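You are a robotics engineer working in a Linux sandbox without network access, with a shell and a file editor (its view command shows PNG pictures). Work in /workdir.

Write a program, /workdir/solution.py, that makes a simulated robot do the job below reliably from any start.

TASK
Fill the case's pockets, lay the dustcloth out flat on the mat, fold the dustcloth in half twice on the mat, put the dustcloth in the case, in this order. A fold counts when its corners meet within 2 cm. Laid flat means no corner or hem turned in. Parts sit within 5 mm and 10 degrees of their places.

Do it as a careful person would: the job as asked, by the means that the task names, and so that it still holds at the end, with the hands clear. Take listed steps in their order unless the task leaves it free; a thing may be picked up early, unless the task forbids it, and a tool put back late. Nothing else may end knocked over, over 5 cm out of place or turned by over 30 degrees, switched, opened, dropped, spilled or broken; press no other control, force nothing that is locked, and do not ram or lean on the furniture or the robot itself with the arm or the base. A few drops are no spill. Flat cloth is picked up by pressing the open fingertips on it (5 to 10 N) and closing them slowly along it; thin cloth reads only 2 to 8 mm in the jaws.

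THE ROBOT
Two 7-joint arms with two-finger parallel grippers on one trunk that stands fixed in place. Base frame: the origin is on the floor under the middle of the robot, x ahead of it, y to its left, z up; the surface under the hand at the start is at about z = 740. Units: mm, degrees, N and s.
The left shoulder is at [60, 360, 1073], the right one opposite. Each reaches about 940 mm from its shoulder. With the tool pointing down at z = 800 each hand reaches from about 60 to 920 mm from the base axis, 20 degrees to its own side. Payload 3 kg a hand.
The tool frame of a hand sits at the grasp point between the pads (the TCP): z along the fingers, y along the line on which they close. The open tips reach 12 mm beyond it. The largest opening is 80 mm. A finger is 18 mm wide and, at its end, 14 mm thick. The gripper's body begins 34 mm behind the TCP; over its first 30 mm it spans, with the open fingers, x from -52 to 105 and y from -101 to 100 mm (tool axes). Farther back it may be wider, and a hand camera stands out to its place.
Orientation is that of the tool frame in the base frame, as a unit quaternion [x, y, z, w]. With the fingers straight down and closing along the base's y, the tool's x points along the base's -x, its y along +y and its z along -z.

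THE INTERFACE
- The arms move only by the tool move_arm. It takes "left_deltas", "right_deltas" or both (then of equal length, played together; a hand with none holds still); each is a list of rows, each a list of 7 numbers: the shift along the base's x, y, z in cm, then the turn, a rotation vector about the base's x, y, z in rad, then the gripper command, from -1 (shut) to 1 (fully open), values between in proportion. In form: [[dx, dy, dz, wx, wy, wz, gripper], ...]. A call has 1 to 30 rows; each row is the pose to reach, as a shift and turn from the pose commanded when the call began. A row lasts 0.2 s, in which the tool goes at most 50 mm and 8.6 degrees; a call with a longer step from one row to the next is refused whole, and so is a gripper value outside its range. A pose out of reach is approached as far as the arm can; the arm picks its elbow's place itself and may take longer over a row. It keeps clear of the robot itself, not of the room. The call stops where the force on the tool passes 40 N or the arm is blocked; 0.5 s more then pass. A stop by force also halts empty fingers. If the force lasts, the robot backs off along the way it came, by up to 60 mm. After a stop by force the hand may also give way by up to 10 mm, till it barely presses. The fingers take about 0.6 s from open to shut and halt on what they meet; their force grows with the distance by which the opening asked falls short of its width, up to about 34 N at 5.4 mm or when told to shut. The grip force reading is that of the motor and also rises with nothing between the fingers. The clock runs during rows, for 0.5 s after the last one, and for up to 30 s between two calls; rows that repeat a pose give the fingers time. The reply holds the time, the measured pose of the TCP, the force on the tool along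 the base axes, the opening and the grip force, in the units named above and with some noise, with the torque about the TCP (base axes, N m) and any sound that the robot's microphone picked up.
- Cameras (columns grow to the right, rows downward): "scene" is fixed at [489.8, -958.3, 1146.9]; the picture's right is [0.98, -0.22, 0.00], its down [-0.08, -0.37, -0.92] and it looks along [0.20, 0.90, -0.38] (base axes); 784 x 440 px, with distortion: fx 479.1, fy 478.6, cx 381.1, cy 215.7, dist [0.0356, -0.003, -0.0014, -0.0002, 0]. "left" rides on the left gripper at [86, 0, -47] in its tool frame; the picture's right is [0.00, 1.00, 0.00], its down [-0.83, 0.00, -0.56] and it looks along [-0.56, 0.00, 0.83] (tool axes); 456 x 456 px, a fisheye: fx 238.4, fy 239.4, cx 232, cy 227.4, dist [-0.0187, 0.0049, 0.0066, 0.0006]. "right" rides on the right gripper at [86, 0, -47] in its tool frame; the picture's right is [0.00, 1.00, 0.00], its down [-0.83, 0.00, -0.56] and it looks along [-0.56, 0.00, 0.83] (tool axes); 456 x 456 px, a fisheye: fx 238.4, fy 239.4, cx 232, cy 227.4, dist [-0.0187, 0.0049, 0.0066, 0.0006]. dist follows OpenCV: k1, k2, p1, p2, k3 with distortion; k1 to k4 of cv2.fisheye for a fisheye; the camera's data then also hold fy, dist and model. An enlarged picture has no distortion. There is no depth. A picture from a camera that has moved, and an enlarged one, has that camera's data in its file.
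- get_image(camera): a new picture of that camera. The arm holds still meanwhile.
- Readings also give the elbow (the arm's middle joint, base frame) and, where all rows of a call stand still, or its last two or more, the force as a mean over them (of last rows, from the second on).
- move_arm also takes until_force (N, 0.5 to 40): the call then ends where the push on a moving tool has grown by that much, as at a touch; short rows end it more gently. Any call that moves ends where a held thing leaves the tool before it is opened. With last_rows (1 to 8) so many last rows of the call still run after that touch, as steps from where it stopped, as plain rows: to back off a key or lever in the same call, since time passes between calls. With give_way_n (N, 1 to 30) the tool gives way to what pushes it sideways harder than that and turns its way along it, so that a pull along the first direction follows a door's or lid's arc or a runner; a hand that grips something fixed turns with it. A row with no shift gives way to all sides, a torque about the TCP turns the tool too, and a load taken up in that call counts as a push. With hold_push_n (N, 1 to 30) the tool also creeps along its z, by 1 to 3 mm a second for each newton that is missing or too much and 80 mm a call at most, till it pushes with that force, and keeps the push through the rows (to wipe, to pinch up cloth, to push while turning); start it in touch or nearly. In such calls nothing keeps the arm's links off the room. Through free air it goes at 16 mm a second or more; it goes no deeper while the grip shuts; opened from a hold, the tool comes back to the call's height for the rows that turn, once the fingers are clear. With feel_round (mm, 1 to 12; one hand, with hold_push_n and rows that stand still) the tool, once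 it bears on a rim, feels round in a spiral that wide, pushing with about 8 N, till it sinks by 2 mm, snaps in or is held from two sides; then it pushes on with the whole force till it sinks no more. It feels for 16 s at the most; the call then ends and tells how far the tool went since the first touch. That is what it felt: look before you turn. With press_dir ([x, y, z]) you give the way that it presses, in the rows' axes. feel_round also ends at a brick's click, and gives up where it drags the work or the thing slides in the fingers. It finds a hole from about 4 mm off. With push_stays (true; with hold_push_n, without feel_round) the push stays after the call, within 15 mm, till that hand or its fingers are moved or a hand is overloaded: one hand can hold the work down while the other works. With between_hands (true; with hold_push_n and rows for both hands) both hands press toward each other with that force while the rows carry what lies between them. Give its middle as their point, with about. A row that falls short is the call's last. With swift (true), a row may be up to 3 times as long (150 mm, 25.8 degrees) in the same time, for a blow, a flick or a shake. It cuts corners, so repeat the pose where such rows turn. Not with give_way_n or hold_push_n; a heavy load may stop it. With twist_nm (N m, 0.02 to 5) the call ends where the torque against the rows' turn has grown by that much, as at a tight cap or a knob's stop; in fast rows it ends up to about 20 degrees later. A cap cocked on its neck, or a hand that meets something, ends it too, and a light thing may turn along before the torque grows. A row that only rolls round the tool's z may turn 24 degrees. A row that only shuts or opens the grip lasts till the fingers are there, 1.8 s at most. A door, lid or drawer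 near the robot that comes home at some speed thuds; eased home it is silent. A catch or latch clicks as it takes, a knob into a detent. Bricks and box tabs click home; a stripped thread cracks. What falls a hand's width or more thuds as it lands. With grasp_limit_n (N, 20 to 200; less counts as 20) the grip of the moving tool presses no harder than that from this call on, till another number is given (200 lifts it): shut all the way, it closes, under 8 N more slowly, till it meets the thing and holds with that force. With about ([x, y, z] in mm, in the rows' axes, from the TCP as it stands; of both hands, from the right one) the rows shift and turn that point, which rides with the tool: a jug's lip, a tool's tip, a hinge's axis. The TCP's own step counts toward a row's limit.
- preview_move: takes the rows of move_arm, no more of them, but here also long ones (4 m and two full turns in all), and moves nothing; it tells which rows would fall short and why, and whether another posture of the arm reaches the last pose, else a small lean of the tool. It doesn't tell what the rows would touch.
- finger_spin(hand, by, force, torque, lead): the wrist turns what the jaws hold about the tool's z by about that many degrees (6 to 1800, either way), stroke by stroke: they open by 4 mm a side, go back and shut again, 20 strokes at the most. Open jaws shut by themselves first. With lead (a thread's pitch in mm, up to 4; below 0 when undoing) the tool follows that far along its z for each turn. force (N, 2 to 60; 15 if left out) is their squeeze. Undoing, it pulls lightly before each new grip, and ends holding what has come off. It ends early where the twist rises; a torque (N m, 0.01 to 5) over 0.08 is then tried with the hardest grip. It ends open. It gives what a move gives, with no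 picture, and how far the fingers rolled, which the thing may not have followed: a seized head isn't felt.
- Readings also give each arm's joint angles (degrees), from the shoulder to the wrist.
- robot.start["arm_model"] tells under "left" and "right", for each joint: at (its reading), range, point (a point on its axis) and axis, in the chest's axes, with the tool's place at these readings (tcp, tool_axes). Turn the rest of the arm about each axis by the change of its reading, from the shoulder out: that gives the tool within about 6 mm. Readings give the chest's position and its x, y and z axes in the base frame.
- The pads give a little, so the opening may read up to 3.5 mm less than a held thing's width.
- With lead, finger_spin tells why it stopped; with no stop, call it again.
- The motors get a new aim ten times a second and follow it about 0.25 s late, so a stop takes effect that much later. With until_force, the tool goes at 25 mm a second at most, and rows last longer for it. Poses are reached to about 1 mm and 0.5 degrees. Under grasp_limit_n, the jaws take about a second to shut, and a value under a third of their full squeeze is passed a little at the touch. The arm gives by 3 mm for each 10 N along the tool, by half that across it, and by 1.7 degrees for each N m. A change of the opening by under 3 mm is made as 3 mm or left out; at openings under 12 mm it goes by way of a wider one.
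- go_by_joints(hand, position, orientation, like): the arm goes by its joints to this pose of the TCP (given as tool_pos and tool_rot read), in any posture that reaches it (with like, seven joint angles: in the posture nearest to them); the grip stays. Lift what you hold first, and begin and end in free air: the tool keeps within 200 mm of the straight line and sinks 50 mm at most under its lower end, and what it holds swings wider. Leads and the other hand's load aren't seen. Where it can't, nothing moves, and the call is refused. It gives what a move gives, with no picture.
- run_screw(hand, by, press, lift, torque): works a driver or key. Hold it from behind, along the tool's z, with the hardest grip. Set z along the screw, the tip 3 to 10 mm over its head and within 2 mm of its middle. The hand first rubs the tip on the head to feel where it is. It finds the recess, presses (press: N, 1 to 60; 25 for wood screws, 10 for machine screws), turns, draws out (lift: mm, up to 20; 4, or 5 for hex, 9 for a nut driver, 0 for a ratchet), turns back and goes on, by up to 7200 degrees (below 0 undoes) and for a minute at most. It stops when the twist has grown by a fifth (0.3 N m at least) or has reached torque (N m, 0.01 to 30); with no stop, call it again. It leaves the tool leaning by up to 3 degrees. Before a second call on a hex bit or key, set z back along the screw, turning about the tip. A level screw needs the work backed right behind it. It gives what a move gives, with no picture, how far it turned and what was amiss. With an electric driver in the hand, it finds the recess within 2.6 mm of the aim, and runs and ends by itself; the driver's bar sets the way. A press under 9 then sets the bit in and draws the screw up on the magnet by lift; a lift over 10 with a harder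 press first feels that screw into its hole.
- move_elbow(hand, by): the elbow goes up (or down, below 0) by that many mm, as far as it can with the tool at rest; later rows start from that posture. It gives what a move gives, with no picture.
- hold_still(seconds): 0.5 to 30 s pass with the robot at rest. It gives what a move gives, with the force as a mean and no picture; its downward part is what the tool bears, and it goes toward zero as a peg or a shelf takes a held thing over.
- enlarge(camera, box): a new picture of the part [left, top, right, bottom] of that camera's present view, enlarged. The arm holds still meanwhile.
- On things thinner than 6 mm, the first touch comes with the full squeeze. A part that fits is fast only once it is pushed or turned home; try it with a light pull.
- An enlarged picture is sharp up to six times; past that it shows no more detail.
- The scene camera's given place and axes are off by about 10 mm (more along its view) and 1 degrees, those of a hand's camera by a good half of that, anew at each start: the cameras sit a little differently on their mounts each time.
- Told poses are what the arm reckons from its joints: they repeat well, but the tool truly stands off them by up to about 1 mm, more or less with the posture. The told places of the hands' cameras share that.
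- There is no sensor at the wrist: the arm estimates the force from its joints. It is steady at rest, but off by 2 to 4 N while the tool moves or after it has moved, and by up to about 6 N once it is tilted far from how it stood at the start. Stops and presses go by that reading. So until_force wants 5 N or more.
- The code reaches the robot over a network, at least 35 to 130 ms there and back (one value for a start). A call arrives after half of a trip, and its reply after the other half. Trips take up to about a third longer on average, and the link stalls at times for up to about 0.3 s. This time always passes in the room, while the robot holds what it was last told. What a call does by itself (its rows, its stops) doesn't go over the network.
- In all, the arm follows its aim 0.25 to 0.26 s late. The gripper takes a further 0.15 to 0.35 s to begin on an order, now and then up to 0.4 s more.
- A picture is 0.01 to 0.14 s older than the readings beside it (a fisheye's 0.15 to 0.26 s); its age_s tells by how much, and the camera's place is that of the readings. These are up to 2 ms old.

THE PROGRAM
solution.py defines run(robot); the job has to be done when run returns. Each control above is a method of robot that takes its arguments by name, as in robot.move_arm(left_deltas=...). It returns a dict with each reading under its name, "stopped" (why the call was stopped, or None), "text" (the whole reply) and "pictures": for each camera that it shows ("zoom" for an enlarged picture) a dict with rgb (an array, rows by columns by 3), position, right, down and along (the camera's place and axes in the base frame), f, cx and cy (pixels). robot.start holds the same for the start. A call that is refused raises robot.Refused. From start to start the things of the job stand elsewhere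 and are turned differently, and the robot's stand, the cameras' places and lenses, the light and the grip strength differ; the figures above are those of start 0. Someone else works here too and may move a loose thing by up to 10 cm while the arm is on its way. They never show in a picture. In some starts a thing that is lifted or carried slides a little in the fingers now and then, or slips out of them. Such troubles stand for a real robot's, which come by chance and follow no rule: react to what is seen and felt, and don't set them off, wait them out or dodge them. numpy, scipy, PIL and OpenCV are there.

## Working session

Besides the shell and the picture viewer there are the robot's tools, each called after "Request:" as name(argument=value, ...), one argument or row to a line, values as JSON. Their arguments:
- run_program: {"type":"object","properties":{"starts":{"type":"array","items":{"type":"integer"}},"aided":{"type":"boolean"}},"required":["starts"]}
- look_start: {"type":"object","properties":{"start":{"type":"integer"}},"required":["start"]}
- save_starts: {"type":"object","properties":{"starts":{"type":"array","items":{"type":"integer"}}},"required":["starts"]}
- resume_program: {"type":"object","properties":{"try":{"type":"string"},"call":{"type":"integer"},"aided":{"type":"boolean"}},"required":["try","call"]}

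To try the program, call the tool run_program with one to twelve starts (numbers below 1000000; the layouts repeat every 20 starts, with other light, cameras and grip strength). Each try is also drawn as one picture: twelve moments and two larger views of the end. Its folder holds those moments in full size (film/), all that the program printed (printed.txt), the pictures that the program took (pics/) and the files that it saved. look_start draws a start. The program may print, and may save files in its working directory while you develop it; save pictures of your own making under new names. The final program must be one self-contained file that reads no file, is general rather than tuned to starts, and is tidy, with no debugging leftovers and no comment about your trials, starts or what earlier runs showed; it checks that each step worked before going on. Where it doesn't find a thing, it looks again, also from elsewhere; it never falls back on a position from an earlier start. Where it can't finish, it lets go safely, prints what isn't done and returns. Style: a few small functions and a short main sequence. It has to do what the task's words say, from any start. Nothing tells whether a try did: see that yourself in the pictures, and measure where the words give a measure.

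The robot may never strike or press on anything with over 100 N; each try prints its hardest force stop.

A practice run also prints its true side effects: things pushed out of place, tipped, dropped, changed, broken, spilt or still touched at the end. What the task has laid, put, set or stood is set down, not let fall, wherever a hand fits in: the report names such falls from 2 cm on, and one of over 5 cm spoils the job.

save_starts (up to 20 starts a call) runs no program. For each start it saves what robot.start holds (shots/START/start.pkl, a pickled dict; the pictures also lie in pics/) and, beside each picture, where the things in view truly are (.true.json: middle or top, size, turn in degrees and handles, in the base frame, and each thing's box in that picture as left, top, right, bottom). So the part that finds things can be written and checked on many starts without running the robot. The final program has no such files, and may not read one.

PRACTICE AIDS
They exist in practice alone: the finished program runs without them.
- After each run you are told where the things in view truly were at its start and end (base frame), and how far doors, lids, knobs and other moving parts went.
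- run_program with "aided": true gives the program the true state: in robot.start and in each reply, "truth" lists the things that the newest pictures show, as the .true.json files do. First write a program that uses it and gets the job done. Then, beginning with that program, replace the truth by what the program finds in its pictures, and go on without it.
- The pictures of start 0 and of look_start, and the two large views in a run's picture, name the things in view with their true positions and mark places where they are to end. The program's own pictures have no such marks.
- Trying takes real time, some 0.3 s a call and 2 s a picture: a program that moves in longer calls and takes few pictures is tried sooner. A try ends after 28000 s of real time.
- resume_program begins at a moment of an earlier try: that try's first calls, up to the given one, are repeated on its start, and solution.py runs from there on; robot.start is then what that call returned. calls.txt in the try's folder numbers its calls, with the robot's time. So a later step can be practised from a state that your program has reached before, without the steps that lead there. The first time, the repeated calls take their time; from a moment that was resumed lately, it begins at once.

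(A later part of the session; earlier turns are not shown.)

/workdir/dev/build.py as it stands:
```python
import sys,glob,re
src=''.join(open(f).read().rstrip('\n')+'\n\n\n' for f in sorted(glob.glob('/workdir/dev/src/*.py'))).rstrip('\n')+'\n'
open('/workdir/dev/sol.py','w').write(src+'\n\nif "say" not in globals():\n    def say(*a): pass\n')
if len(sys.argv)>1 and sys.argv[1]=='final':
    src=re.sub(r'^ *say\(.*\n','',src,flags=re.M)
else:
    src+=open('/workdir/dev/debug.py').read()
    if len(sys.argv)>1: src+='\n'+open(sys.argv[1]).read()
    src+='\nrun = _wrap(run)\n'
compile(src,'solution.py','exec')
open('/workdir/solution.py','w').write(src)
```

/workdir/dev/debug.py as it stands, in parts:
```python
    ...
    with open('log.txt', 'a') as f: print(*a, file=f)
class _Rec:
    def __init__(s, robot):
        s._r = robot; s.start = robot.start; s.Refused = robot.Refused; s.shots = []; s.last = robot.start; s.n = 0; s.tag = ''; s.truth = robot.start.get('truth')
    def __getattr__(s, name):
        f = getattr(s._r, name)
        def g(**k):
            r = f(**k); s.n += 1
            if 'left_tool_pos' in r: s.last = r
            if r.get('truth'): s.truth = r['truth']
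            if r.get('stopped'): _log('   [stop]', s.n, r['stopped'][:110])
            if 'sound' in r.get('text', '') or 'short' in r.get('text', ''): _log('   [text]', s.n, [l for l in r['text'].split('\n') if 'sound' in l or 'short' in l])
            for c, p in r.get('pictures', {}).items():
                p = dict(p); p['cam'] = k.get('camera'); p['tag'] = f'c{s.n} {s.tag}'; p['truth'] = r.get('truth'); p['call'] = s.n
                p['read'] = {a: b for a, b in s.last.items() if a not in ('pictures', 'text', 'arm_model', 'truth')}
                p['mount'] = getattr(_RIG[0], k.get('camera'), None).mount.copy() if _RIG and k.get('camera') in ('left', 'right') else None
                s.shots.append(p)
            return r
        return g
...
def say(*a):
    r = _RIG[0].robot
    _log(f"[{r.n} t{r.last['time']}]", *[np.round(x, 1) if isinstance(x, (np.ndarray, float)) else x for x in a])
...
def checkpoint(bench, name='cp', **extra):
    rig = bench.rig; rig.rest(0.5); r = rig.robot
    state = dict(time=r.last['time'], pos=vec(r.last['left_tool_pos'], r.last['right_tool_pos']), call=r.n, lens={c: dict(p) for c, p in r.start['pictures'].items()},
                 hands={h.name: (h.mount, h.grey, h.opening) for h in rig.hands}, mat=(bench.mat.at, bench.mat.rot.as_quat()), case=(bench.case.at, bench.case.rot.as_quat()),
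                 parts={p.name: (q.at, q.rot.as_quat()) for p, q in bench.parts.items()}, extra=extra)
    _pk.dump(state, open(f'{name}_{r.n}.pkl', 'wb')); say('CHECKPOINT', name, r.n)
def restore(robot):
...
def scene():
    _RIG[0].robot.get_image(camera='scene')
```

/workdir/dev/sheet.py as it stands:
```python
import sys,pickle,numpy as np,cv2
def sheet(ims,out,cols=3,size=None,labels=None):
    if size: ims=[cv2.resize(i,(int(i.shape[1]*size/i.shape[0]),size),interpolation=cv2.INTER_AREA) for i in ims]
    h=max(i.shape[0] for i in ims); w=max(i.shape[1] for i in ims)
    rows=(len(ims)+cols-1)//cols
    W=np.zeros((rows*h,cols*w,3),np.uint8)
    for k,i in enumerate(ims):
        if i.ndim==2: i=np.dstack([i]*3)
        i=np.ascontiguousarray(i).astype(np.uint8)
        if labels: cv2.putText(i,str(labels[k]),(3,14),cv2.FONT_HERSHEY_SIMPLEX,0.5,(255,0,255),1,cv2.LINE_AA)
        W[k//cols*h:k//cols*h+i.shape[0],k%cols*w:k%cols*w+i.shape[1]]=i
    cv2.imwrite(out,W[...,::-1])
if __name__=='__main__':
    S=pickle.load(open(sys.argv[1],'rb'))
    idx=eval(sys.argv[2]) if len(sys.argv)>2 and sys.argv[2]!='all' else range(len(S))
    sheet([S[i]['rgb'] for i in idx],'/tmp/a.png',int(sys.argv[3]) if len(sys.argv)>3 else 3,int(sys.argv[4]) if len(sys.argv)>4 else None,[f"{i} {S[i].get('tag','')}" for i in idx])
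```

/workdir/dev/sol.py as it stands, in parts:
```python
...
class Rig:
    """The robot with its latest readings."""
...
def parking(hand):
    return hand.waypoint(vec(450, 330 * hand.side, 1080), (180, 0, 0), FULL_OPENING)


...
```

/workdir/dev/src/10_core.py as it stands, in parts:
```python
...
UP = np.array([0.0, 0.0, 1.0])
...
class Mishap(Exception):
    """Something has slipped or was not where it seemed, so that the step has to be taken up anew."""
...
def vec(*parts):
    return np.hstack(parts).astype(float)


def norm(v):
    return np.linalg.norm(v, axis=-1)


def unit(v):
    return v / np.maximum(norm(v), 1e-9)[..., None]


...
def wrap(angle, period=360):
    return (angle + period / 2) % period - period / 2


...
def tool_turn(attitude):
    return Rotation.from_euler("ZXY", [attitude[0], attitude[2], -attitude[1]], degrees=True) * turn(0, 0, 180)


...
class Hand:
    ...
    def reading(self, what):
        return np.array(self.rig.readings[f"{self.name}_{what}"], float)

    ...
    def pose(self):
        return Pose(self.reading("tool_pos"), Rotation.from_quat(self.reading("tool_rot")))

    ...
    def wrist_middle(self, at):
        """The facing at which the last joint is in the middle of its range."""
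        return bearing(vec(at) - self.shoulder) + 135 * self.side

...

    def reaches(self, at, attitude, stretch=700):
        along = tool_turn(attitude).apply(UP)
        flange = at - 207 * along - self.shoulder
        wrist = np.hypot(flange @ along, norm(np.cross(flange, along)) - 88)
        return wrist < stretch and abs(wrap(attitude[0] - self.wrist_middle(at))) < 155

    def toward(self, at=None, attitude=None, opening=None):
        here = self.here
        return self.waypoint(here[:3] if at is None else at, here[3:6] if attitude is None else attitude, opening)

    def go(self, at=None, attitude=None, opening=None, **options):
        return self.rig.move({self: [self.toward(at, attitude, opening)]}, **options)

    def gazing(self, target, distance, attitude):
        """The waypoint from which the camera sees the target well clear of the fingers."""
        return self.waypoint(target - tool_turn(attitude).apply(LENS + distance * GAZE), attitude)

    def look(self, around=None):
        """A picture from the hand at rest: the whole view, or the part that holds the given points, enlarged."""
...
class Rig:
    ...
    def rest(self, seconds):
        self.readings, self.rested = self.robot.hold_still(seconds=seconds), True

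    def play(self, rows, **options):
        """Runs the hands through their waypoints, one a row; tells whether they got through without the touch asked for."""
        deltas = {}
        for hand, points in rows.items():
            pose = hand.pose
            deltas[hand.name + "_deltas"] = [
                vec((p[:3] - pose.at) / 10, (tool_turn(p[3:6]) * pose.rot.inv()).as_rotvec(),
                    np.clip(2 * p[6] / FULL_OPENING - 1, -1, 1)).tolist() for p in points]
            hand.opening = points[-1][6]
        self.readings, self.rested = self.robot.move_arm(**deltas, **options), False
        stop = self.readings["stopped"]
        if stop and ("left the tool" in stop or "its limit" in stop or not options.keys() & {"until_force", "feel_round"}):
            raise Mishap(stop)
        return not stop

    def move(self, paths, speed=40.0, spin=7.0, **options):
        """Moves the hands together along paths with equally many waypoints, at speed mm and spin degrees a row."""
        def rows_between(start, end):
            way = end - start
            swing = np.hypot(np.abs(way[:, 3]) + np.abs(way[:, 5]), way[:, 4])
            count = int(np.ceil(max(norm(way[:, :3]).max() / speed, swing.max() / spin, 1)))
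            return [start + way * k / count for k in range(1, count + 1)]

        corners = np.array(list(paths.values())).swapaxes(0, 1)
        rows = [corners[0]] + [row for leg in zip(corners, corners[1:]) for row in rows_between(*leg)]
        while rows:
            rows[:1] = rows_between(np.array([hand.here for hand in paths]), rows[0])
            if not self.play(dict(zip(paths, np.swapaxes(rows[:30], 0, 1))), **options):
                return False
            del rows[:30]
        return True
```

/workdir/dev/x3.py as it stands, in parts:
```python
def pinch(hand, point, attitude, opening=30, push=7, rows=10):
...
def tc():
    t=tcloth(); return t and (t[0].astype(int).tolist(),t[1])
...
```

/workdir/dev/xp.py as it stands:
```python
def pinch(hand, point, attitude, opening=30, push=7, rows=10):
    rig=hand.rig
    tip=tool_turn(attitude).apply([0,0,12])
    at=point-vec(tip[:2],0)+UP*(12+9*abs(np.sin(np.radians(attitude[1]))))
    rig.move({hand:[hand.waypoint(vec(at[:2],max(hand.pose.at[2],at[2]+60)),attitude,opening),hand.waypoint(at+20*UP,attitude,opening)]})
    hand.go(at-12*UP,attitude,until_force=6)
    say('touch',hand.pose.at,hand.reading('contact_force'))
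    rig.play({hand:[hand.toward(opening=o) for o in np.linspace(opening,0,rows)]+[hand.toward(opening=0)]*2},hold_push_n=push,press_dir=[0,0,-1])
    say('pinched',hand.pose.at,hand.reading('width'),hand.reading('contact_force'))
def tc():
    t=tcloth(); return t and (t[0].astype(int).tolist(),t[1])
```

```bash
cd /workdir && d=$(ls -d runs/* | tail -1); cut -c1-200 $d/log.txt; python3 dev/sheet.py $d/shots.pkl "[0,1,2,3,5,6,8]" 4 400; cp /tmp/a.png /tmp/b.png;  python3 dev/sheet.py $d/shots.pkl "[7,9]" 2
```

```text
restored /workdir/runs/013_start4/cpx_210.pkl 0.33166247903557255
   [text] 211 ['left hand out of reach, approached as far as the arm can: row 16 (row 16: the arm is stretched; short by 7.0 mm and 6.0 degrees)']
[213 t295.4] ([[680, 169, 1079], [721, 62, 907], [692, 147, 975], [674, 125, 1290]], 0.11)
   [text] 214 ['right hand out of reach, approached as far as the arm can: row 12 (row 12: the arm is stretched; short by 4.0 mm and 8.0 degrees)']
   [text] 215 ['right hand out of reach, approached as far as the arm can: row 1 (row 1: the arm is stretched; short by 3.0 mm and 7.0 degrees)']
   [text] 216 ['right hand out of reach, approached as far as the arm can: row 1 (row 1: the arm is stretched; short by 3.0 mm and 7.0 degrees)']
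   [text] 217 ['right hand out of reach, approached as far as the arm can: row 1 (row 1: the arm is stretched; short by 3.0 mm and 7.0 degrees)']
   [text] 218 ['right hand out of reach, approached as far as the arm can: row 1 (row 1: the arm is stretched; short by 3.0 mm and 7.0 degrees)']
   [text] 219 ['right hand out of reach, approached as far as the arm can: row 1 (row 1: the arm is stretched; short by 3.0 mm and 7.0 degrees)']
   [text] 220 ['right hand out of reach, approached as far as the arm can: row 1 (row 1: the arm is stretched; short by 3.0 mm and 7.0 degrees)']
   [text] 221 ['right hand out of reach, approached as far as the arm can: row 1 (row 1: the arm is stretched; short by 3.0 mm and 7.0 degrees)']
   [text] 222 ['right hand out of reach, approached as far as the arm can: row 1 (row 1: the arm is stretched; short by 3.0 mm and 7.0 degrees)']
   [text] 223 ['right hand out of reach, approached as far as the arm can: row 1 (row 1: the arm is stretched; short by 3.0 mm and 7.0 degrees)']
   [text] 224 ['right hand out of reach, approached as far as the arm can: row 1 (row 1: the arm is stretched; short by 3.0 mm and 7.0 degrees)']
   [text] 225 ['right hand out of reach, approached as far as the arm can: row 1 (row 1: the arm is stretched; short by 3.0 mm and 7.0 degrees)']
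   [text] 226 ['right hand out of reach, approached as far as the arm can: row 1 (row 1: the arm is stretched; short by 3.0 mm and 7.0 degrees)']
   [text] 227 ['right hand out of reach, approached as far as the arm can: row 1 (row 1: the arm is stretched; short by 3.0 mm and 7.0 degrees)']
   [text] 228 ['right hand out of reach, approached as far as the arm can: row 1 (row 1: the arm is stretched; short by 3.0 mm and 7.0 degrees)']
   [text] 229 ['right hand out of reach, approached as far as the arm can: row 1 (row 1: the arm is stretched; short by 3.0 mm and 7.0 degrees)']
   [text] 230 ['right hand out of reach, approached as far as the arm can: row 1 (row 1: the arm is stretched; short by 3.0 mm and 7.0 degrees)']
   [text] 231 ['right hand out of reach, approached as far as the arm can: row 1 (row 1: the arm is stretched; short by 3.0 mm and 7.0 degrees)']
   [text] 232 ['right hand out of reach, approached as far as the arm can: row 1 (row 1: the arm is stretched; short by 3.0 mm and 7.0 degrees)']
   [text] 233 ['right hand out of reach, approached as far as the arm can: row 1 (row 1: the arm is stretched; short by 3.0 mm and 7.0 degrees)']
   [text] 234 ['right hand out of reach, approached as far as the arm can: row 1 (row 1: the arm is stretched; short by 3.0 mm and 7.0 degrees)']
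   [text] 235 ['right hand out of reach, approached as far as the arm can: row 1 (row 1: the arm is stretched; short by 3.0 mm and 7.0 degrees)']
   [text] 236 ['right hand out of reach, approached as far as the arm can: row 1 (row 1: the arm is stretched; short by 3.0 mm and 7.0 degrees)']
   [text] 237 ['right hand out of reach, approached as far as the arm can: row 1 (row 1: the arm is stretched; short by 3.0 mm and 7.0 degrees)']
   [text] 238 ['right hand out of reach, approached as far as the arm can: row 1 (row 1: the arm is stretched; short by 3.0 mm and 7.0 degrees)']
   [text] 239 ['right hand out of reach, approached as far as the arm can: row 1 (row 1: the arm is stretched; short by 3.0 mm and 7.0 degrees)']
   [text] 240 ['right hand out of reach, approached as far as the arm can: row 1 (row 1: the arm is stretched; short by 3.0 mm and 7.0 degrees)']
   [text] 241 ['right hand out of reach, approached as far as the arm can: row 1 (row 1: the arm is stretched; short by 3.0 mm and 7.0 degrees)']
   [text] 242 ['right hand out of reach, approached as far as the arm can: row 1 (row 1: the arm is stretched; short by 3.0 mm and 7.0 degrees)']
   [text] 243 ['right hand out of reach, approached as far as the arm can: row 1 (row 1: the arm is stretched; short by 3.0 mm and 7.0 degrees)']
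   [text] 244 ['right hand out of reach, approached as far as the arm can: row 1 (row 1: the arm is stretched; short by 3.0 mm and 7.0 degrees)']
   [text] 245 ['right hand out of reach, approached as far as the arm can: row 1 (row 1: the arm is stretched; short by 3.0 mm and 7.0 degrees)']
   [text] 246 ['right hand out of reach, approached as far as the arm can: row 1 (row 1: the arm is stretched; short by 3.0 mm and 7.0 degrees)']
   [text] 247 ['right hand out of reach, approached as far as the arm can: row 1 (row 1: the arm is stretched; short by 3.0 mm and 7.0 degrees)']
   [text] 248 ['right hand out of reach, approached as far as the arm can: row 1 (row 1: the arm is stretched; short by 3.0 mm and 7.0 degrees)']
   [text] 249 ['right hand out of reach, approached as far as the arm can: row 1 (row 1: the arm is stretched; short by 3.0 mm and 7.0 degrees)']
   [text] 250 ['right hand out of reach, approached as far as the arm can: row 1 (row 1: the arm is stretched; short by 3.0 mm and 7.0 degrees)']
   [text] 251 ['right hand out of reach, approached as far as the arm can: row 1 (row 1: the arm is stretched; short by 3.0 mm and 7.0 degrees)']
   [text] 252 ['right hand out of reach, approached as far as the arm can: row 1 (row 1: the arm is stretched; short by 3.0 mm and 7.0 degrees)']
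   [text] 253 ['right hand out of reach, approached as far as the arm can: row 1 (row 1: the arm is stretched; short by 3.0 mm and 7.0 degrees)']
   [text] 254 ['right hand out of reach, approached as far as the arm can: row 1 (row 1: the arm is stretched; short by 3.0 mm and 7.0 degrees)']
   [text] 255 ['right hand out of reach, approached as far as the arm can: row 1 (row 1: the arm is stretched; short by 3.0 mm and 7.0 degrees)']
   [text] 256 ['right hand out of reach, approached as far as the arm can: row 1 (row 1: the arm is stretched; short by 3.0 mm and 7.0 degrees)']
   [text] 257 ['right hand out of reach, approached as far as the arm can: row 1 (row 1: the arm is stretched; short by 3.0 mm and 7.0 degrees)']
   [text] 258 ['right hand out of reach, approached as far as the arm can: row 1 (row 1: the arm is stretched; short by 3.0 mm and 7.0 degrees)']
   [text] 259 ['right hand out of reach, approached as far as the arm can: row 1 (row 1: the arm is stretched; short by 3.0 mm and 7.0 degrees)']
   [text] 260 ['right hand out of reach, approached as far as the arm can: row 1 (row 1: the arm is stretched; short by 3.0 mm and 7.0 degrees)']
   [text] 261 ['right hand out of reach, approached as far as the arm can: row 1 (row 1: the arm is stretched; short by 3.0 mm and 7.0 degrees)']
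   [text] 262 ['right hand out of reach, approached as far as the arm can: row 1 (row 1: the arm is stretched; short by 3.0 mm and 7.0 degrees)']
   [text] 263 ['right hand out of reach, approached as far as the arm can: row 1 (row 1: the arm is stretched; short by 3.0 mm and 7.0 degrees)']
   [text] 264 ['right hand out of reach, approached as far as the arm can: row 1 (row 1: the arm is stretched; short by 3.0 mm and 7.0 degrees)']
   [text] 265 ['right hand out of reach, approached as far as the arm can: row 1 (row 1: the arm is stretched; short by 3.0 mm and 7.0 degrees)']
   [text] 266 ['right hand out of reach, approached as far as the arm can: row 1 (row 1: the arm is stretched; short by 3.0 mm and 7.0 degrees)']
   [text] 267 ['right hand out of reach, approached as far as the arm can: row 1 (row 1: the arm is stretched; short by 3.0 mm and 7.0 degrees)']
   [text] 268 ['right hand out of reach, approached as far as the arm can: row 1 (row 1: the arm is stretched; short by 3.0 mm and 7.0 degrees)']
   [text] 269 ['right hand out of reach, approached as far as the arm can: row 1 (row 1: the arm is stretched; short by 3.0 mm and 7.0 degrees)']
   [text] 270 ['right hand out of reach, approached as far as the arm can: row 1 (row 1: the arm is stretched; short by 3.0 mm and 7.0 degrees)']
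   [text] 271 ['right hand out of reach, approached as far as the arm can: row 1 (row 1: the arm is stretched; short by 3.0 mm and 7.0 degrees)']
   [text] 272 ['right hand out of reach, approached as far as the arm can: row 1 (row 1: the arm is stretched; short by 3.0 mm and 7.0 degrees)']
   [text] 273 ['right hand out of reach, approached as far as the arm can: row 1 (row 1: the arm is stretched; short by 3.0 mm and 7.0 degrees)']
   [text] 274 ['right hand out of reach, approached as far as the arm can: row 1 (row 1: the arm is stretched; short by 3.0 mm and 7.0 degrees)']
   [text] 275 ['right hand out of reach, approached as far as the arm can: row 1 (row 1: the arm is stretched; short by 3.0 mm and 7.0 degrees)']
   [text] 276 ['right hand out of reach, approached as far as the arm can: row 1 (row 1: the arm is stretched; short by 3.0 mm and 7.0 degrees)']
   [text] 277 ['right hand out of reach, approached as far as the arm can: row 1 (row 1: the arm is stretched; short by 3.0 mm and 7.0 degrees)']
   [text] 278 ['right hand out of reach, approached as far as the arm can: row 1 (row 1: the arm is stretched; short by 3.0 mm and 7.0 degrees)']
   [text] 279 ['right hand out of reach, approached as far as the arm can: row 1 (row 1: the arm is stretched; short by 3.0 mm and 7.0 degrees)']
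   [text] 280 ['right hand out of reach, approached as far as the arm can: row 1 (row 1: the arm is stretched; short by 3.0 mm and 7.0 degrees)']
   [text] 281 ['right hand out of reach, approached as far as the arm can: row 1 (row 1: the arm is stretched; short by 3.0 mm and 7.0 degrees)']
   [text] 282 ['right hand out of reach, approached as far as the arm can: row 1 (row 1: the arm is stretched; short by 3.0 mm and 7.0 degrees)']
   [text] 283 ['right hand out of reach, approached as far as the arm can: row 1 (row 1: the arm is stretched; short by 3.0 mm and 7.0 degrees)']
   [text] 284 ['right hand out of reach, approached as far as the arm can: row 1 (row 1: the arm is stretched; short by 3.0 mm and 7.0 degrees)']
   [text] 285 ['right hand out of reach, approached as far as the arm can: row 1 (row 1: the arm is stretched; short by 3.0 mm and 7.0 degrees)']
   [text] 286 ['right hand out of reach, approached as far as the arm can: row 1 (row 1: the arm is stretched; short by 3.0 mm and 7.0 degrees)']
   [text] 287 ['right hand out of reach, approached as far as the arm can: row 1 (row 1: the arm is stretched; short by 3.0 mm and 7.0 degrees)']
   [text] 288 ['right hand out of reach, approached as far as the arm can: row 1 (row 1: the arm is stretched; short by 3.0 mm and 7.0 degrees)']
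   [text] 289 ['right hand out of reach, approached as far as the arm can: row 1 (row 1: the arm is stretched; short by 3.0 mm and 7.0 degrees)']
   [text] 290 ['right hand out of reach, approached as far as the arm can: row 1 (row 1: the arm is stretched; short by 3.0 mm and 7.0 degrees)']
   [text] 291 ['right hand out of reach, approached as far as the arm can: row 1 (row 1: the arm is stretched; short by 3.0 mm and 7.0 degrees)']
   [text] 292 ['right hand out of reach, approached as far as the arm can: row 1 (row 1: the arm is stretched; short by 3.0 mm and 7.0 degrees)']
   [text] 293 ['right hand out of reach, approached as far as the arm can: row 1 (row 1: the arm is stretched; short by 3.0 mm and 7.0 degrees)']
   [text] 294 ['right hand out of reach, approached as far as the arm can: row 1 (row 1: the arm is stretched; short by 3.0 mm and 7.0 degrees)']
   [text] 295 ['right hand out of reach, approached as far as the arm can: row 1 (row 1: the arm is stretched; short by 3.0 mm and 7.0 degrees)']
   [text] 296 ['right hand out of reach, approached as far as the arm can: row 1 (row 1: the arm is stretched; short by 3.0 mm and 7.0 degrees)']
   [text] 297 ['right hand out of reach, approached as far as the arm can: row 1 (row 1: the arm is stretched; short by 3.0 mm and 7.0 degrees)']
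   [text] 298 ['right hand out of reach, approached as far as the arm can: row 1 (row 1: the arm is stretched; short by 3.0 mm and 7.0 degrees)']
   [text] 299 ['right hand out of reach, approached as far as the arm can: row 1 (row 1: the arm is stretched; short by 3.0 mm and 7.0 degrees)']
   [text] 300 ['right hand out of reach, approached as far as the arm can: row 1 (row 1: the arm is stretched; short by 3.0 mm and 7.0 degrees)']
   [text] 301 ['right hand out of reach, approached as far as the arm can: row 1 (row 1: the arm is stretched; short by 3.0 mm and 7.0 degrees)']
   [text] 302 ['right hand out of reach, approached as far as the arm can: row 1 (row 1: the arm is stretched; short by 3.0 mm and 7.0 degrees)']
   [text] 303 ['right hand out of reach, approached as far as the arm can: row 1 (row 1: the arm is stretched; short by 3.0 mm and 7.0 degrees)']
   [text] 304 ['right hand out of reach, approached as far as the arm can: row 1 (row 1: the arm is stretched; short by 3.0 mm and 7.0 degrees)']
   [text] 305 ['right hand out of reach, approached as far as the arm can: row 1 (row 1: the arm is stretched; short by 3.0 mm and 7.0 degrees)']
   [text] 306 ['right hand out of reach, approached as far as the arm can: row 1 (row 1: the arm is stretched; short by 3.0 mm and 7.0 degrees)']
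   [text] 307 ['right hand out of reach, approached as far as the arm can: row 1 (row 1: the arm is stretched; short by 3.0 mm and 7.0 degrees)']
   [text] 308 ['right hand out of reach, approached as far as the arm can: row 1 (row 1: the arm is stretched; short by 3.0 mm and 7.0 degrees)']
   [text] 309 ['right hand out of reach, approached as far as the arm can: row 1 (row 1: the arm is stretched; short by 3.0 mm and 7.0 degrees)']
   [text] 310 ['right hand out of reach, approached as far as the arm can: row 1 (row 1: the arm is stretched; short by 3.0 mm and 7.0 degrees)']
   [text] 311 ['right hand out of reach, approached as far as the arm can: row 1 (row 1: the arm is stretched; short by 3.0 mm and 7.0 degrees)']
   [text] 312 ['right hand out of reach, approached as far as the arm can: row 1 (row 1: the arm is stretched; short by 3.0 mm and 7.0 degrees)']
< truncated lines 103-21251 >
...m can: row 1 (row 1: the arm is stretched; short by 3.0 mm and 7.0 degrees)']
   [text] 21462 ['right hand out of reach, approached as far as the arm can: row 1 (row 1: the arm is stretched; short by 3.0 mm and 7.0 degrees)']
   [text] 21463 ['right hand out of reach, approached as far as the arm can: row 1 (row 1: the arm is stretched; short by 3.0 mm and 7.0 degrees)']
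   [text] 21464 ['right hand out of reach, approached as far as the arm can: row 1 (row 1: the arm is stretched; short by 3.0 mm and 7.0 degrees)']
   [text] 21465 ['right hand out of reach, approached as far as the arm can: row 1 (row 1: the arm is stretched; short by 3.0 mm and 7.0 degrees)']
   [text] 21466 ['right hand out of reach, approached as far as the arm can: row 1 (row 1: the arm is stretched; short by 3.0 mm and 7.0 degrees)']
   [text] 21467 ['right hand out of reach, approached as far as the arm can: row 1 (row 1: the arm is stretched; short by 3.0 mm and 7.0 degrees)']
   [text] 21468 ['right hand out of reach, approached as far as the arm can: row 1 (row 1: the arm is stretched; short by 3.0 mm and 7.0 degrees)']
   [text] 21469 ['right hand out of reach, approached as far as the arm can: row 1 (row 1: the arm is stretched; short by 3.0 mm and 7.0 degrees)']
   [text] 21470 ['right hand out of reach, approached as far as the arm can: row 1 (row 1: the arm is stretched; short by 3.0 mm and 7.0 degrees)']
   [text] 21471 ['right hand out of reach, approached as far as the arm can: row 1 (row 1: the arm is stretched; short by 3.0 mm and 7.0 degrees)']
   [text] 21472 ['right hand out of reach, approached as far as the arm can: row 1 (row 1: the arm is stretched; short by 3.0 mm and 7.0 degrees)']
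   [text] 21473 ['right hand out of reach, approached as far as the arm can: row 1 (row 1: the arm is stretched; short by 3.0 mm and 7.0 degrees)']
   [text] 21474 ['right hand out of reach, approached as far as the arm can: row 1 (row 1: the arm is stretched; short by 3.0 mm and 7.0 degrees)']
   [text] 21475 ['right hand out of reach, approached as far as the arm can: row 1 (row 1: the arm is stretched; short by 3.0 mm and 7.0 degrees)']
   [text] 21476 ['right hand out of reach, approached as far as the arm can: row 1 (row 1: the arm is stretched; short by 3.0 mm and 7.0 degrees)']
   [text] 21477 ['right hand out of reach, approached as far as the arm can: row 1 (row 1: the arm is stretched; short by 3.0 mm and 7.0 degrees)']
   [text] 21478 ['right hand out of reach, approached as far as the arm can: row 1 (row 1: the arm is stretched; short by 3.0 mm and 7.0 degrees)']
   [text] 21479 ['right hand out of reach, approached as far as the arm can: row 1 (row 1: the arm is stretched; short by 3.0 mm and 7.0 degrees)']
   [text] 21480 ['right hand out of reach, approached as far as the arm can: row 1 (row 1: the arm is stretched; short by 3.0 mm and 7.0 degrees)']
   [text] 21481 ['right hand out of reach, approached as far as the arm can: row 1 (row 1: the arm is stretched; short by 3.0 mm and 7.0 degrees)']
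   [text] 21482 ['right hand out of reach, approached as far as the arm can: row 1 (row 1: the arm is stretched; short by 3.0 mm and 7.0 degrees)']
   [text] 21483 ['right hand out of reach, approached as far as the arm can: row 1 (row 1: the arm is stretched; short by 3.0 mm and 7.0 degrees)']
   [text] 21484 ['right hand out of reach, approached as far as the arm can: row 1 (row 1: the arm is stretched; short by 3.0 mm and 7.0 degrees)']
   [text] 21485 ['right hand out of reach, approached as far as the arm can: row 1 (row 1: the arm is stretched; short by 3.0 mm and 7.0 degrees)']
   [text] 21486 ['right hand out of reach, approached as far as the arm can: row 1 (row 1: the arm is stretched; short by 3.0 mm and 7.0 degrees)']
   [text] 21487 ['right hand out of reach, approached as far as the arm can: row 1 (row 1: the arm is stretched; short by 3.0 mm and 7.0 degrees)']
   [text] 21488 ['right hand out of reach, approached as far as the arm can: row 1 (row 1: the arm is stretched; short by 3.0 mm and 7.0 degrees)']
   [text] 21489 ['right hand out of reach, approached as far as the arm can: row 1 (row 1: the arm is stretched; short by 3.0 mm and 7.0 degrees)']
   [text] 21490 ['right hand out of reach, approached as far as the arm can: row 1 (row 1: the arm is stretched; short by 3.0 mm and 7.0 degrees)']
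   [text] 21491 ['right hand out of reach, approached as far as the arm can: row 1 (row 1: the arm is stretched; short by 3.0 mm and 7.0 degrees)']
   [text] 21492 ['right hand out of reach, approached as far as the arm can: row 1 (row 1: the arm is stretched; short by 3.0 mm and 7.0 degrees)']
   [text] 21493 ['right hand out of reach, approached as far as the arm can: row 1 (row 1: the arm is stretched; short by 3.0 mm and 7.0 degrees)']
   [text] 21494 ['right hand out of reach, approached as far as the arm can: row 1 (row 1: the arm is stretched; short by 3.0 mm and 7.0 degrees)']
   [text] 21495 ['right hand out of reach, approached as far as the arm can: row 1 (row 1: the arm is stretched; short by 3.0 mm and 7.0 degrees)']
   [text] 21496 ['right hand out of reach, approached as far as the arm can: row 1 (row 1: the arm is stretched; short by 3.0 mm and 7.0 degrees)']
   [text] 21497 ['right hand out of reach, approached as far as the arm can: row 1 (row 1: the arm is stretched; short by 3.0 mm and 7.0 degrees)']
   [text] 21498 ['right hand out of reach, approached as far as the arm can: row 1 (row 1: the arm is stretched; short by 3.0 mm and 7.0 degrees)']
   [text] 21499 ['right hand out of reach, approached as far as the arm can: row 1 (row 1: the arm is stretched; short by 3.0 mm and 7.0 degrees)']
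   [text] 21500 ['right hand out of reach, approached as far as the arm can: row 1 (row 1: the arm is stretched; short by 3.0 mm and 7.0 degrees)']
   [text] 21501 ['right hand out of reach, approached as far as the arm can: row 1 (row 1: the arm is stretched; short by 3.0 mm and 7.0 degrees)']
   [text] 21502 ['right hand out of reach, approached as far as the arm can: row 1 (row 1: the arm is stretched; short by 3.0 mm and 7.0 degrees)']
   [text] 21503 ['right hand out of reach, approached as far as the arm can: row 1 (row 1: the arm is stretched; short by 3.0 mm and 7.0 degrees)']
   [text] 21504 ['right hand out of reach, approached as far as the arm can: row 1 (row 1: the arm is stretched; short by 3.0 mm and 7.0 degrees)']
   [text] 21505 ['right hand out of reach, approached as far as the arm can: row 1 (row 1: the arm is stretched; short by 3.0 mm and 7.0 degrees)']
   [text] 21506 ['right hand out of reach, approached as far as the arm can: row 1 (row 1: the arm is stretched; short by 3.0 mm and 7.0 degrees)']
   [text] 21507 ['right hand out of reach, approached as far as the arm can: row 1 (row 1: the arm is stretched; short by 3.0 mm and 7.0 degrees)']
   [text] 21508 ['right hand out of reach, approached as far as the arm can: row 1 (row 1: the arm is stretched; short by 3.0 mm and 7.0 degrees)']
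   [text] 21509 ['right hand out of reach, approached as far as the arm can: row 1 (row 1: the arm is stretched; short by 3.0 mm and 7.0 degrees)']
   [text] 21510 ['right hand out of reach, approached as far as the arm can: row 1 (row 1: the arm is stretched; short by 3.0 mm and 7.0 degrees)']
   [text] 21511 ['right hand out of reach, approached as far as the arm can: row 1 (row 1: the arm is stretched; short by 3.0 mm and 7.0 degrees)']
   [text] 21512 ['right hand out of reach, approached as far as the arm can: row 1 (row 1: the arm is stretched; short by 3.0 mm and 7.0 degrees)']
   [text] 21513 ['right hand out of reach, approached as far as the arm can: row 1 (row 1: the arm is stretched; short by 3.0 mm and 7.0 degrees)']
   [text] 21514 ['right hand out of reach, approached as far as the arm can: row 1 (row 1: the arm is stretched; short by 3.0 mm and 7.0 degrees)']
   [text] 21515 ['right hand out of reach, approached as far as the arm can: row 1 (row 1: the arm is stretched; short by 3.0 mm and 7.0 degrees)']
   [text] 21516 ['right hand out of reach, approached as far as the arm can: row 1 (row 1: the arm is stretched; short by 3.0 mm and 7.0 degrees)']
   [text] 21517 ['right hand out of reach, approached as far as the arm can: row 1 (row 1: the arm is stretched; short by 3.0 mm and 7.0 degrees)']
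   [text] 21518 ['right hand out of reach, approached as far as the arm can: row 1 (row 1: the arm is stretched; short by 3.0 mm and 7.0 degrees)']
   [text] 21519 ['right hand out of reach, approached as far as the arm can: row 1 (row 1: the arm is stretched; short by 3.0 mm and 7.0 degrees)']
   [text] 21520 ['right hand out of reach, approached as far as the arm can: row 1 (row 1: the arm is stretched; short by 3.0 mm and 7.0 degrees)']
   [text] 21521 ['right hand out of reach, approached as far as the arm can: row 1 (row 1: the arm is stretched; short by 3.0 mm and 7.0 degrees)']
   [text] 21522 ['right hand out of reach, approached as far as the arm can: row 1 (row 1: the arm is stretched; short by 3.0 mm and 7.0 degrees)']
   [text] 21523 ['right hand out of reach, approached as far as the arm can: row 1 (row 1: the arm is stretched; short by 3.0 mm and 7.0 degrees)']
   [text] 21524 ['right hand out of reach, approached as far as the arm can: row 1 (row 1: the arm is stretched; short by 3.0 mm and 7.0 degrees)']
   [text] 21525 ['right hand out of reach, approached as far as the arm can: row 1 (row 1: the arm is stretched; short by 3.0 mm and 7.0 degrees)']
   [text] 21526 ['right hand out of reach, approached as far as the arm can: row 1 (row 1: the arm is stretched; short by 3.0 mm and 7.0 degrees)']
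   [text] 21527 ['right hand out of reach, approached as far as the arm can: row 1 (row 1: the arm is stretched; short by 3.0 mm and 7.0 degrees)']
   [text] 21528 ['right hand out of reach, approached as far as the arm can: row 1 (row 1: the arm is stretched; short by 3.0 mm and 7.0 degrees)']
   [text] 21529 ['right hand out of reach, approached as far as the arm can: row 1 (row 1: the arm is stretched; short by 3.0 mm and 7.0 degrees)']
   [text] 21530 ['right hand out of reach, approached as far as the arm can: row 1 (row 1: the arm is stretched; short by 3.0 mm and 7.0 degrees)']
   [text] 21531 ['right hand out of reach, approached as far as the arm can: row 1 (row 1: the arm is stretched; short by 3.0 mm and 7.0 degrees)']
   [text] 21532 ['right hand out of reach, approached as far as the arm can: row 1 (row 1: the arm is stretched; short by 3.0 mm and 7.0 degrees)']
   [text] 21533 ['right hand out of reach, approached as far as the arm can: row 1 (row 1: the arm is stretched; short by 3.0 mm and 7.0 degrees)']
   [text] 21534 ['right hand out of reach, approached as far as the arm can: row 1 (row 1: the arm is stretched; short by 3.0 mm and 7.0 degrees)']
   [text] 21535 ['right hand out of reach, approached as far as the arm can: row 1 (row 1: the arm is stretched; short by 3.0 mm and 7.0 degrees)']
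   [text] 21536 ['right hand out of reach, approached as far as the arm can: row 1 (row 1: the arm is stretched; short by 3.0 mm and 7.0 degrees)']
   [text] 21537 ['right hand out of reach, approached as far as the arm can: row 1 (row 1: the arm is stretched; short by 3.0 mm and 7.0 degrees)']
   [text] 21538 ['right hand out of reach, approached as far as the arm can: row 1 (row 1: the arm is stretched; short by 3.0 mm and 7.0 degrees)']
   [text] 21539 ['right hand out of reach, approached as far as the arm can: row 1 (row 1: the arm is stretched; short by 3.0 mm and 7.0 degrees)']
   [text] 21540 ['right hand out of reach, approached as far as the arm can: row 1 (row 1: the arm is stretched; short by 3.0 mm and 7.0 degrees)']
   [text] 21541 ['right hand out of reach, approached as far as the arm can: row 1 (row 1: the arm is stretched; short by 3.0 mm and 7.0 degrees)']
   [text] 21542 ['right hand out of reach, approached as far as the arm can: row 1 (row 1: the arm is stretched; short by 3.0 mm and 7.0 degrees)']
   [text] 21543 ['right hand out of reach, approached as far as the arm can: row 1 (row 1: the arm is stretched; short by 3.0 mm and 7.0 degrees)']
   [text] 21544 ['right hand out of reach, approached as far as the arm can: row 1 (row 1: the arm is stretched; short by 3.0 mm and 7.0 degrees)']
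   [text] 21545 ['right hand out of reach, approached as far as the arm can: row 1 (row 1: the arm is stretched; short by 3.0 mm and 7.0 degrees)']
   [text] 21546 ['right hand out of reach, approached as far as the arm can: row 1 (row 1: the arm is stretched; short by 3.0 mm and 7.0 degrees)']
   [text] 21547 ['right hand out of reach, approached as far as the arm can: row 1 (row 1: the arm is stretched; short by 3.0 mm and 7.0 degrees)']
   [text] 21548 ['right hand out of reach, approached as far as the arm can: row 1 (row 1: the arm is stretched; short by 3.0 mm and 7.0 degrees)']
   [text] 21549 ['right hand out of reach, approached as far as the arm can: row 1 (row 1: the arm is stretched; short by 3.0 mm and 7.0 degrees)']
   [text] 21550 ['right hand out of reach, approached as far as the arm can: row 1 (row 1: the arm is stretched; short by 3.0 mm and 7.0 degrees)']
   [text] 21551 ['right hand out of reach, approached as far as the arm can: row 1 (row 1: the arm is stretched; short by 3.0 mm and 7.0 degrees)']
   [text] 21552 ['right hand out of reach, approached as far as the arm can: row 1 (row 1: the arm is stretched; short by 3.0 mm and 7.0 degrees)']
   [text] 21553 ['right hand out of reach, approached as far as the arm can: row 1 (row 1: the arm is stretched; short by 3.0 mm and 7.0 degrees)']
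   [text] 21554 ['right hand out of reach, approached as far as the arm can: row 1 (row 1: the arm is stretched; short by 3.0 mm and 7.0 degrees)']
   [text] 21555 ['right hand out of reach, approached as far as the arm can: row 1 (row 1: the arm is stretched; short by 3.0 mm and 7.0 degrees)']
   [text] 21556 ['right hand out of reach, approached as far as the arm can: row 1 (row 1: the arm is stretched; short by 3.0 mm and 7.0 degrees)']
   [text] 21557 ['right hand out of reach, approached as far as the arm can: row 1 (row 1: the arm is stretched; short by 3.0 mm and 7.0 degrees)']
   [text] 21558 ['right hand out of reach, approached as far as the arm can: row 1 (row 1: the arm is stretched; short by 3.0 mm and 7.0 degrees)']
   [text] 21559 ['right hand out of reach, approached as far as the arm can: row 1 (row 1: the arm is stretched; short by 3.0 mm and 7.0 degrees)']
   [text] 21560 ['right hand out of reach, approached as far as the arm can: row 1 (row 1: the arm is stretched; short by 3.0 mm and 7.0 degrees)']Traceback (most recent call last):
  File "/workdir/dev/sheet.py", line 14, in <module>
    S=pickle.load(open(sys.argv[1],'rb'))
                  ~~~~^^^^^^^^^^^^^^^^^^
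FileNotFoundError: [Errno 2] No such file or directory: 'runs/014_start4/shots.pkl'
Traceback (most recent call last):
  File "/workdir/dev/sheet.py", line 14, in <module>
    S=pickle.load(open(sys.argv[1],'rb'))
                  ~~~~^^^^^^^^^^^^^^^^^^
FileNotFoundError: [Errno 2] No such file or directory: 'runs/014_start4/shots.pkl'
```

View /tmp/b.png

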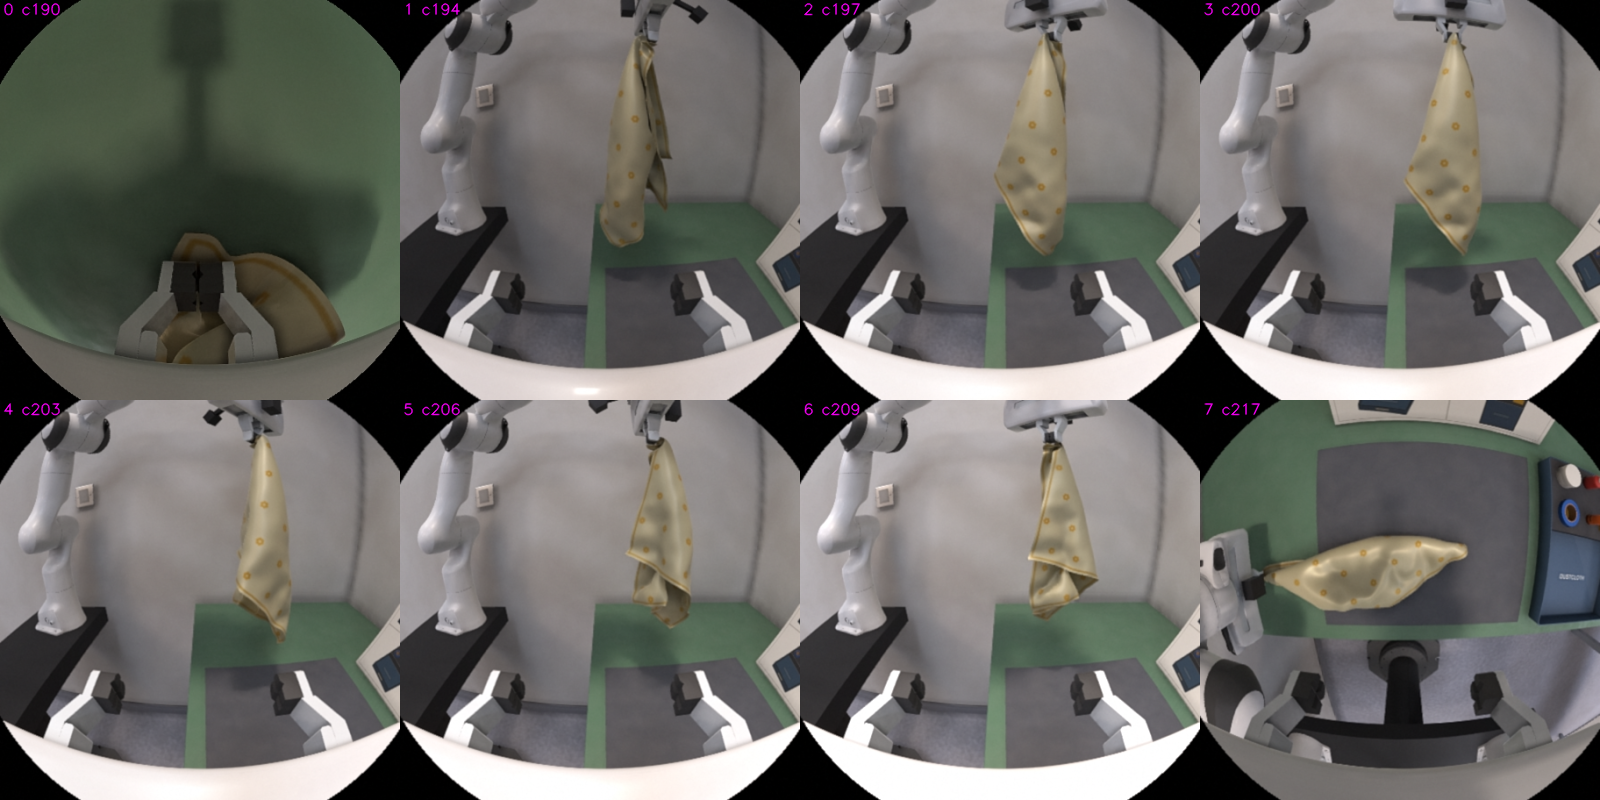

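View /tmp/a.png

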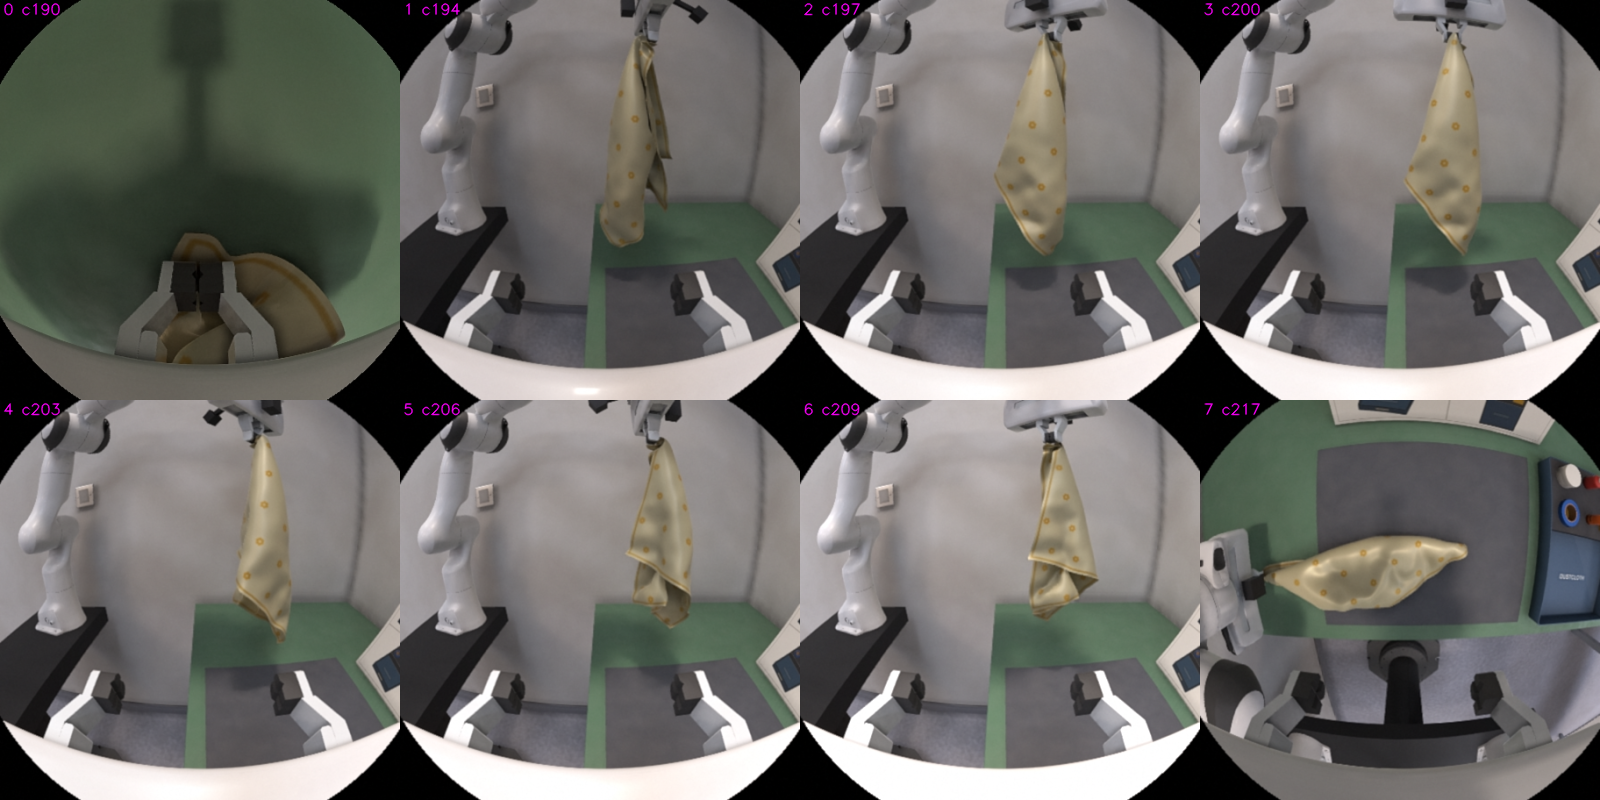

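```bash
cd /workdir; rm -f runs/014_start4/log.txt runs/014_start4/calls.txt; df -h /workdir | tail -1
```

```text
/dev/vda        252G  2.5G   79G   4% /
```

```bash
cd /workdir && python3 - <<'E'
p='dev/src/10_core.py'; s=open(p).read()
a=s.index('    def move(self, paths')
s=s[:a]+'''    def move(self, paths, speed=40.0, spin=7.0, **options):
        """Moves the hands together along paths with equally many waypoints, at speed mm and spin degrees a row."""
        corners = np.array([[hand.here, *path] for hand, path in paths.items()]).swapaxes(0, 1)
        rows = []
        for start, end in zip(corners, corners[1:]):
            way = end - start
            swing = np.hypot(np.abs(way[:, 3]) + np.abs(way[:, 5]), way[:, 4])
            count = int(np.ceil(max(norm(way[:, :3]).max() / speed, swing.max() / spin, 1)))
            rows += [[hand.drawn_in(w) for hand, w in zip(paths, start + way * k / count)] for k in range(1, count + 1)]
        for chunk in np.array_split(np.array(rows), -(-len(rows) // 30)):
            if not self.play(dict(zip(paths, chunk.swapaxes(0, 1))), **options):
                return False
            if "hold_push_n" not in options and not all(hand.is_at(w) for hand, w in zip(paths, chunk[-1])):
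                raise Mishap("a pose was out of reach")
        return True
'''
a=s.index('    def reaches(self'); b=s.index('    def toward(self')
s=s[:a]+'''    def overreach(self, at, attitude):
        """By how much the wrist would be farther from the shoulder than a nearly straight arm allows."""
        along = tool_turn(attitude).apply(UP)
        flange = at - 207 * along - self.shoulder
        return np.hypot(flange @ along, norm(np.cross(flange, along)) - 88) - 700

    def reaches(self, at, attitude):
        return self.overreach(at, attitude) < 0 and abs(wrap(attitude[0] - self.wrist_middle(at))) < 155

    def drawn_in(self, waypoint):
        """The waypoint, brought level toward the shoulder if it lies beyond the arm's length."""
        for _ in range(3):
            excess = max(self.overreach(waypoint[:3], waypoint[3:6]) - 6, 0)
            waypoint = vec(waypoint[:2] - excess * unit(waypoint[:2] - self.shoulder[:2]), waypoint[2:])
        return waypoint

    def is_at(self, waypoint):
        askew = (tool_turn(waypoint[3:6]) * self.pose.rot.inv()).magnitude()
        return norm(self.pose.at - waypoint[:3]) < 8 and np.degrees(askew) < 3

'''+s[b:]
s=s.replace('''        self.readings, self.rested = self.robot.move_arm(**deltas, **options), False
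''','''        try:
            self.readings, self.rested = self.robot.move_arm(**deltas, **options), False
        except self.robot.Refused as refusal:
            raise Mishap(refusal) from refusal
''')
s=s.replace("speed=40.0, spin=7.0","speed=40.0, spin=6.5")
open(p,'w').write(s)
p='dev/debug.py'; s=open(p).read()
s=s.replace('''            r = f(**k); s.n += 1
''','''            if s.count > MAX_CALLS or _time.time() - s.t0 > MAX_REAL: raise SystemExit('dev limit')
            s.count += 1
            r = f(**k); s.n += 1
''').replace("s.n = 0;","s.n = 0; s.count = 0; s.t0 = _time.time();")
s=s.replace("class _Rec:","MAX_CALLS, MAX_REAL = 900, 1500\nclass _Rec:")
s=s.replace("r['stopped'][:110]","r['stopped'][:70]").replace("[l for l in r['text'].split('\\n') if 'sound' in l or 'short' in l]","[l[:10]+l[-75:] for l in r['text'].split('\\n') if 'sound' in l or 'short' in l]")
s=s.replace("if r.get('stopped'): _log","if r.get('stopped') and 'as was asked' not in r['stopped']: _log")
open(p,'w').write(s)
E
cat dev/xp.py > dev/x3.py; cat >> dev/x3.py <<'E'
MAX_CALLS, MAX_REAL = 120, 400
def run(robot):
    bench=restore(robot); rig=bench.rig; L,R=rig.hands
    c=vec(714,-121,742)
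    pinch(R,c+[-1,22,0],(-90,0,0),40); R.look()
    rig.move({L:[L.toward(vec(680,190,1000),(90,0,0))],R:[R.toward(vec(680,-170,1000),(-90,0,0))]},speed=20)
    rig.rest(1.0); scene(); L.look(); say(tc(),L.reading('width'),R.reading('width'),L.reading('contact_force'),R.reading('contact_force'))
    for y in (10,20,30):
        R.go(vec(680,-170-y,1000)); rig.rest(0.6); say(y,L.reading('width'),R.reading('width'),L.reading('contact_force'),R.reading('contact_force'))
    scene(); say(tc())
    R.go(vec(680,-175,1000))
    checkpoint(bench,'cpx')
    rig.move({L:[L.toward(vec(800,190,980)),L.toward(vec(800,190,930)),L.toward(vec(600,190,765))],R:[R.toward(vec(800,-175,980)),R.toward(vec(800,-175,930)),R.toward(vec(600,-175,765))]},speed=20)
    rig.move({h:[h.toward(opening=40)]*3+[h.toward(h.pose.at+100*UP,opening=80)] for h in rig.hands})
    rig.move({R:[R.gazing(vec(700,0,742),380,(0,15,0))],L:[parking(L)]}); R.look(); say(tc()); scene()
    checkpoint(bench,'cpx')
E
python3 dev/build.py dev/x3.py; cat > dev/last.sh <<'E'
#!/bin/bash
# usage: last.sh "[idx]" cols size  -> log of the newest run and contact sheet /tmp/a.png
cd /workdir; d=$(ls -d runs/* | tail -1); echo $d; head -${N:-60} $d/log.txt | cut -c1-200; rm -f /tmp/a.png; [ -n "$1" ] && python3 dev/sheet.py $d/shots.pkl "$1" ${2:-4} ${3:-400}; true
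E
chmod +x dev/last.sh
```

```text
(no output)
```

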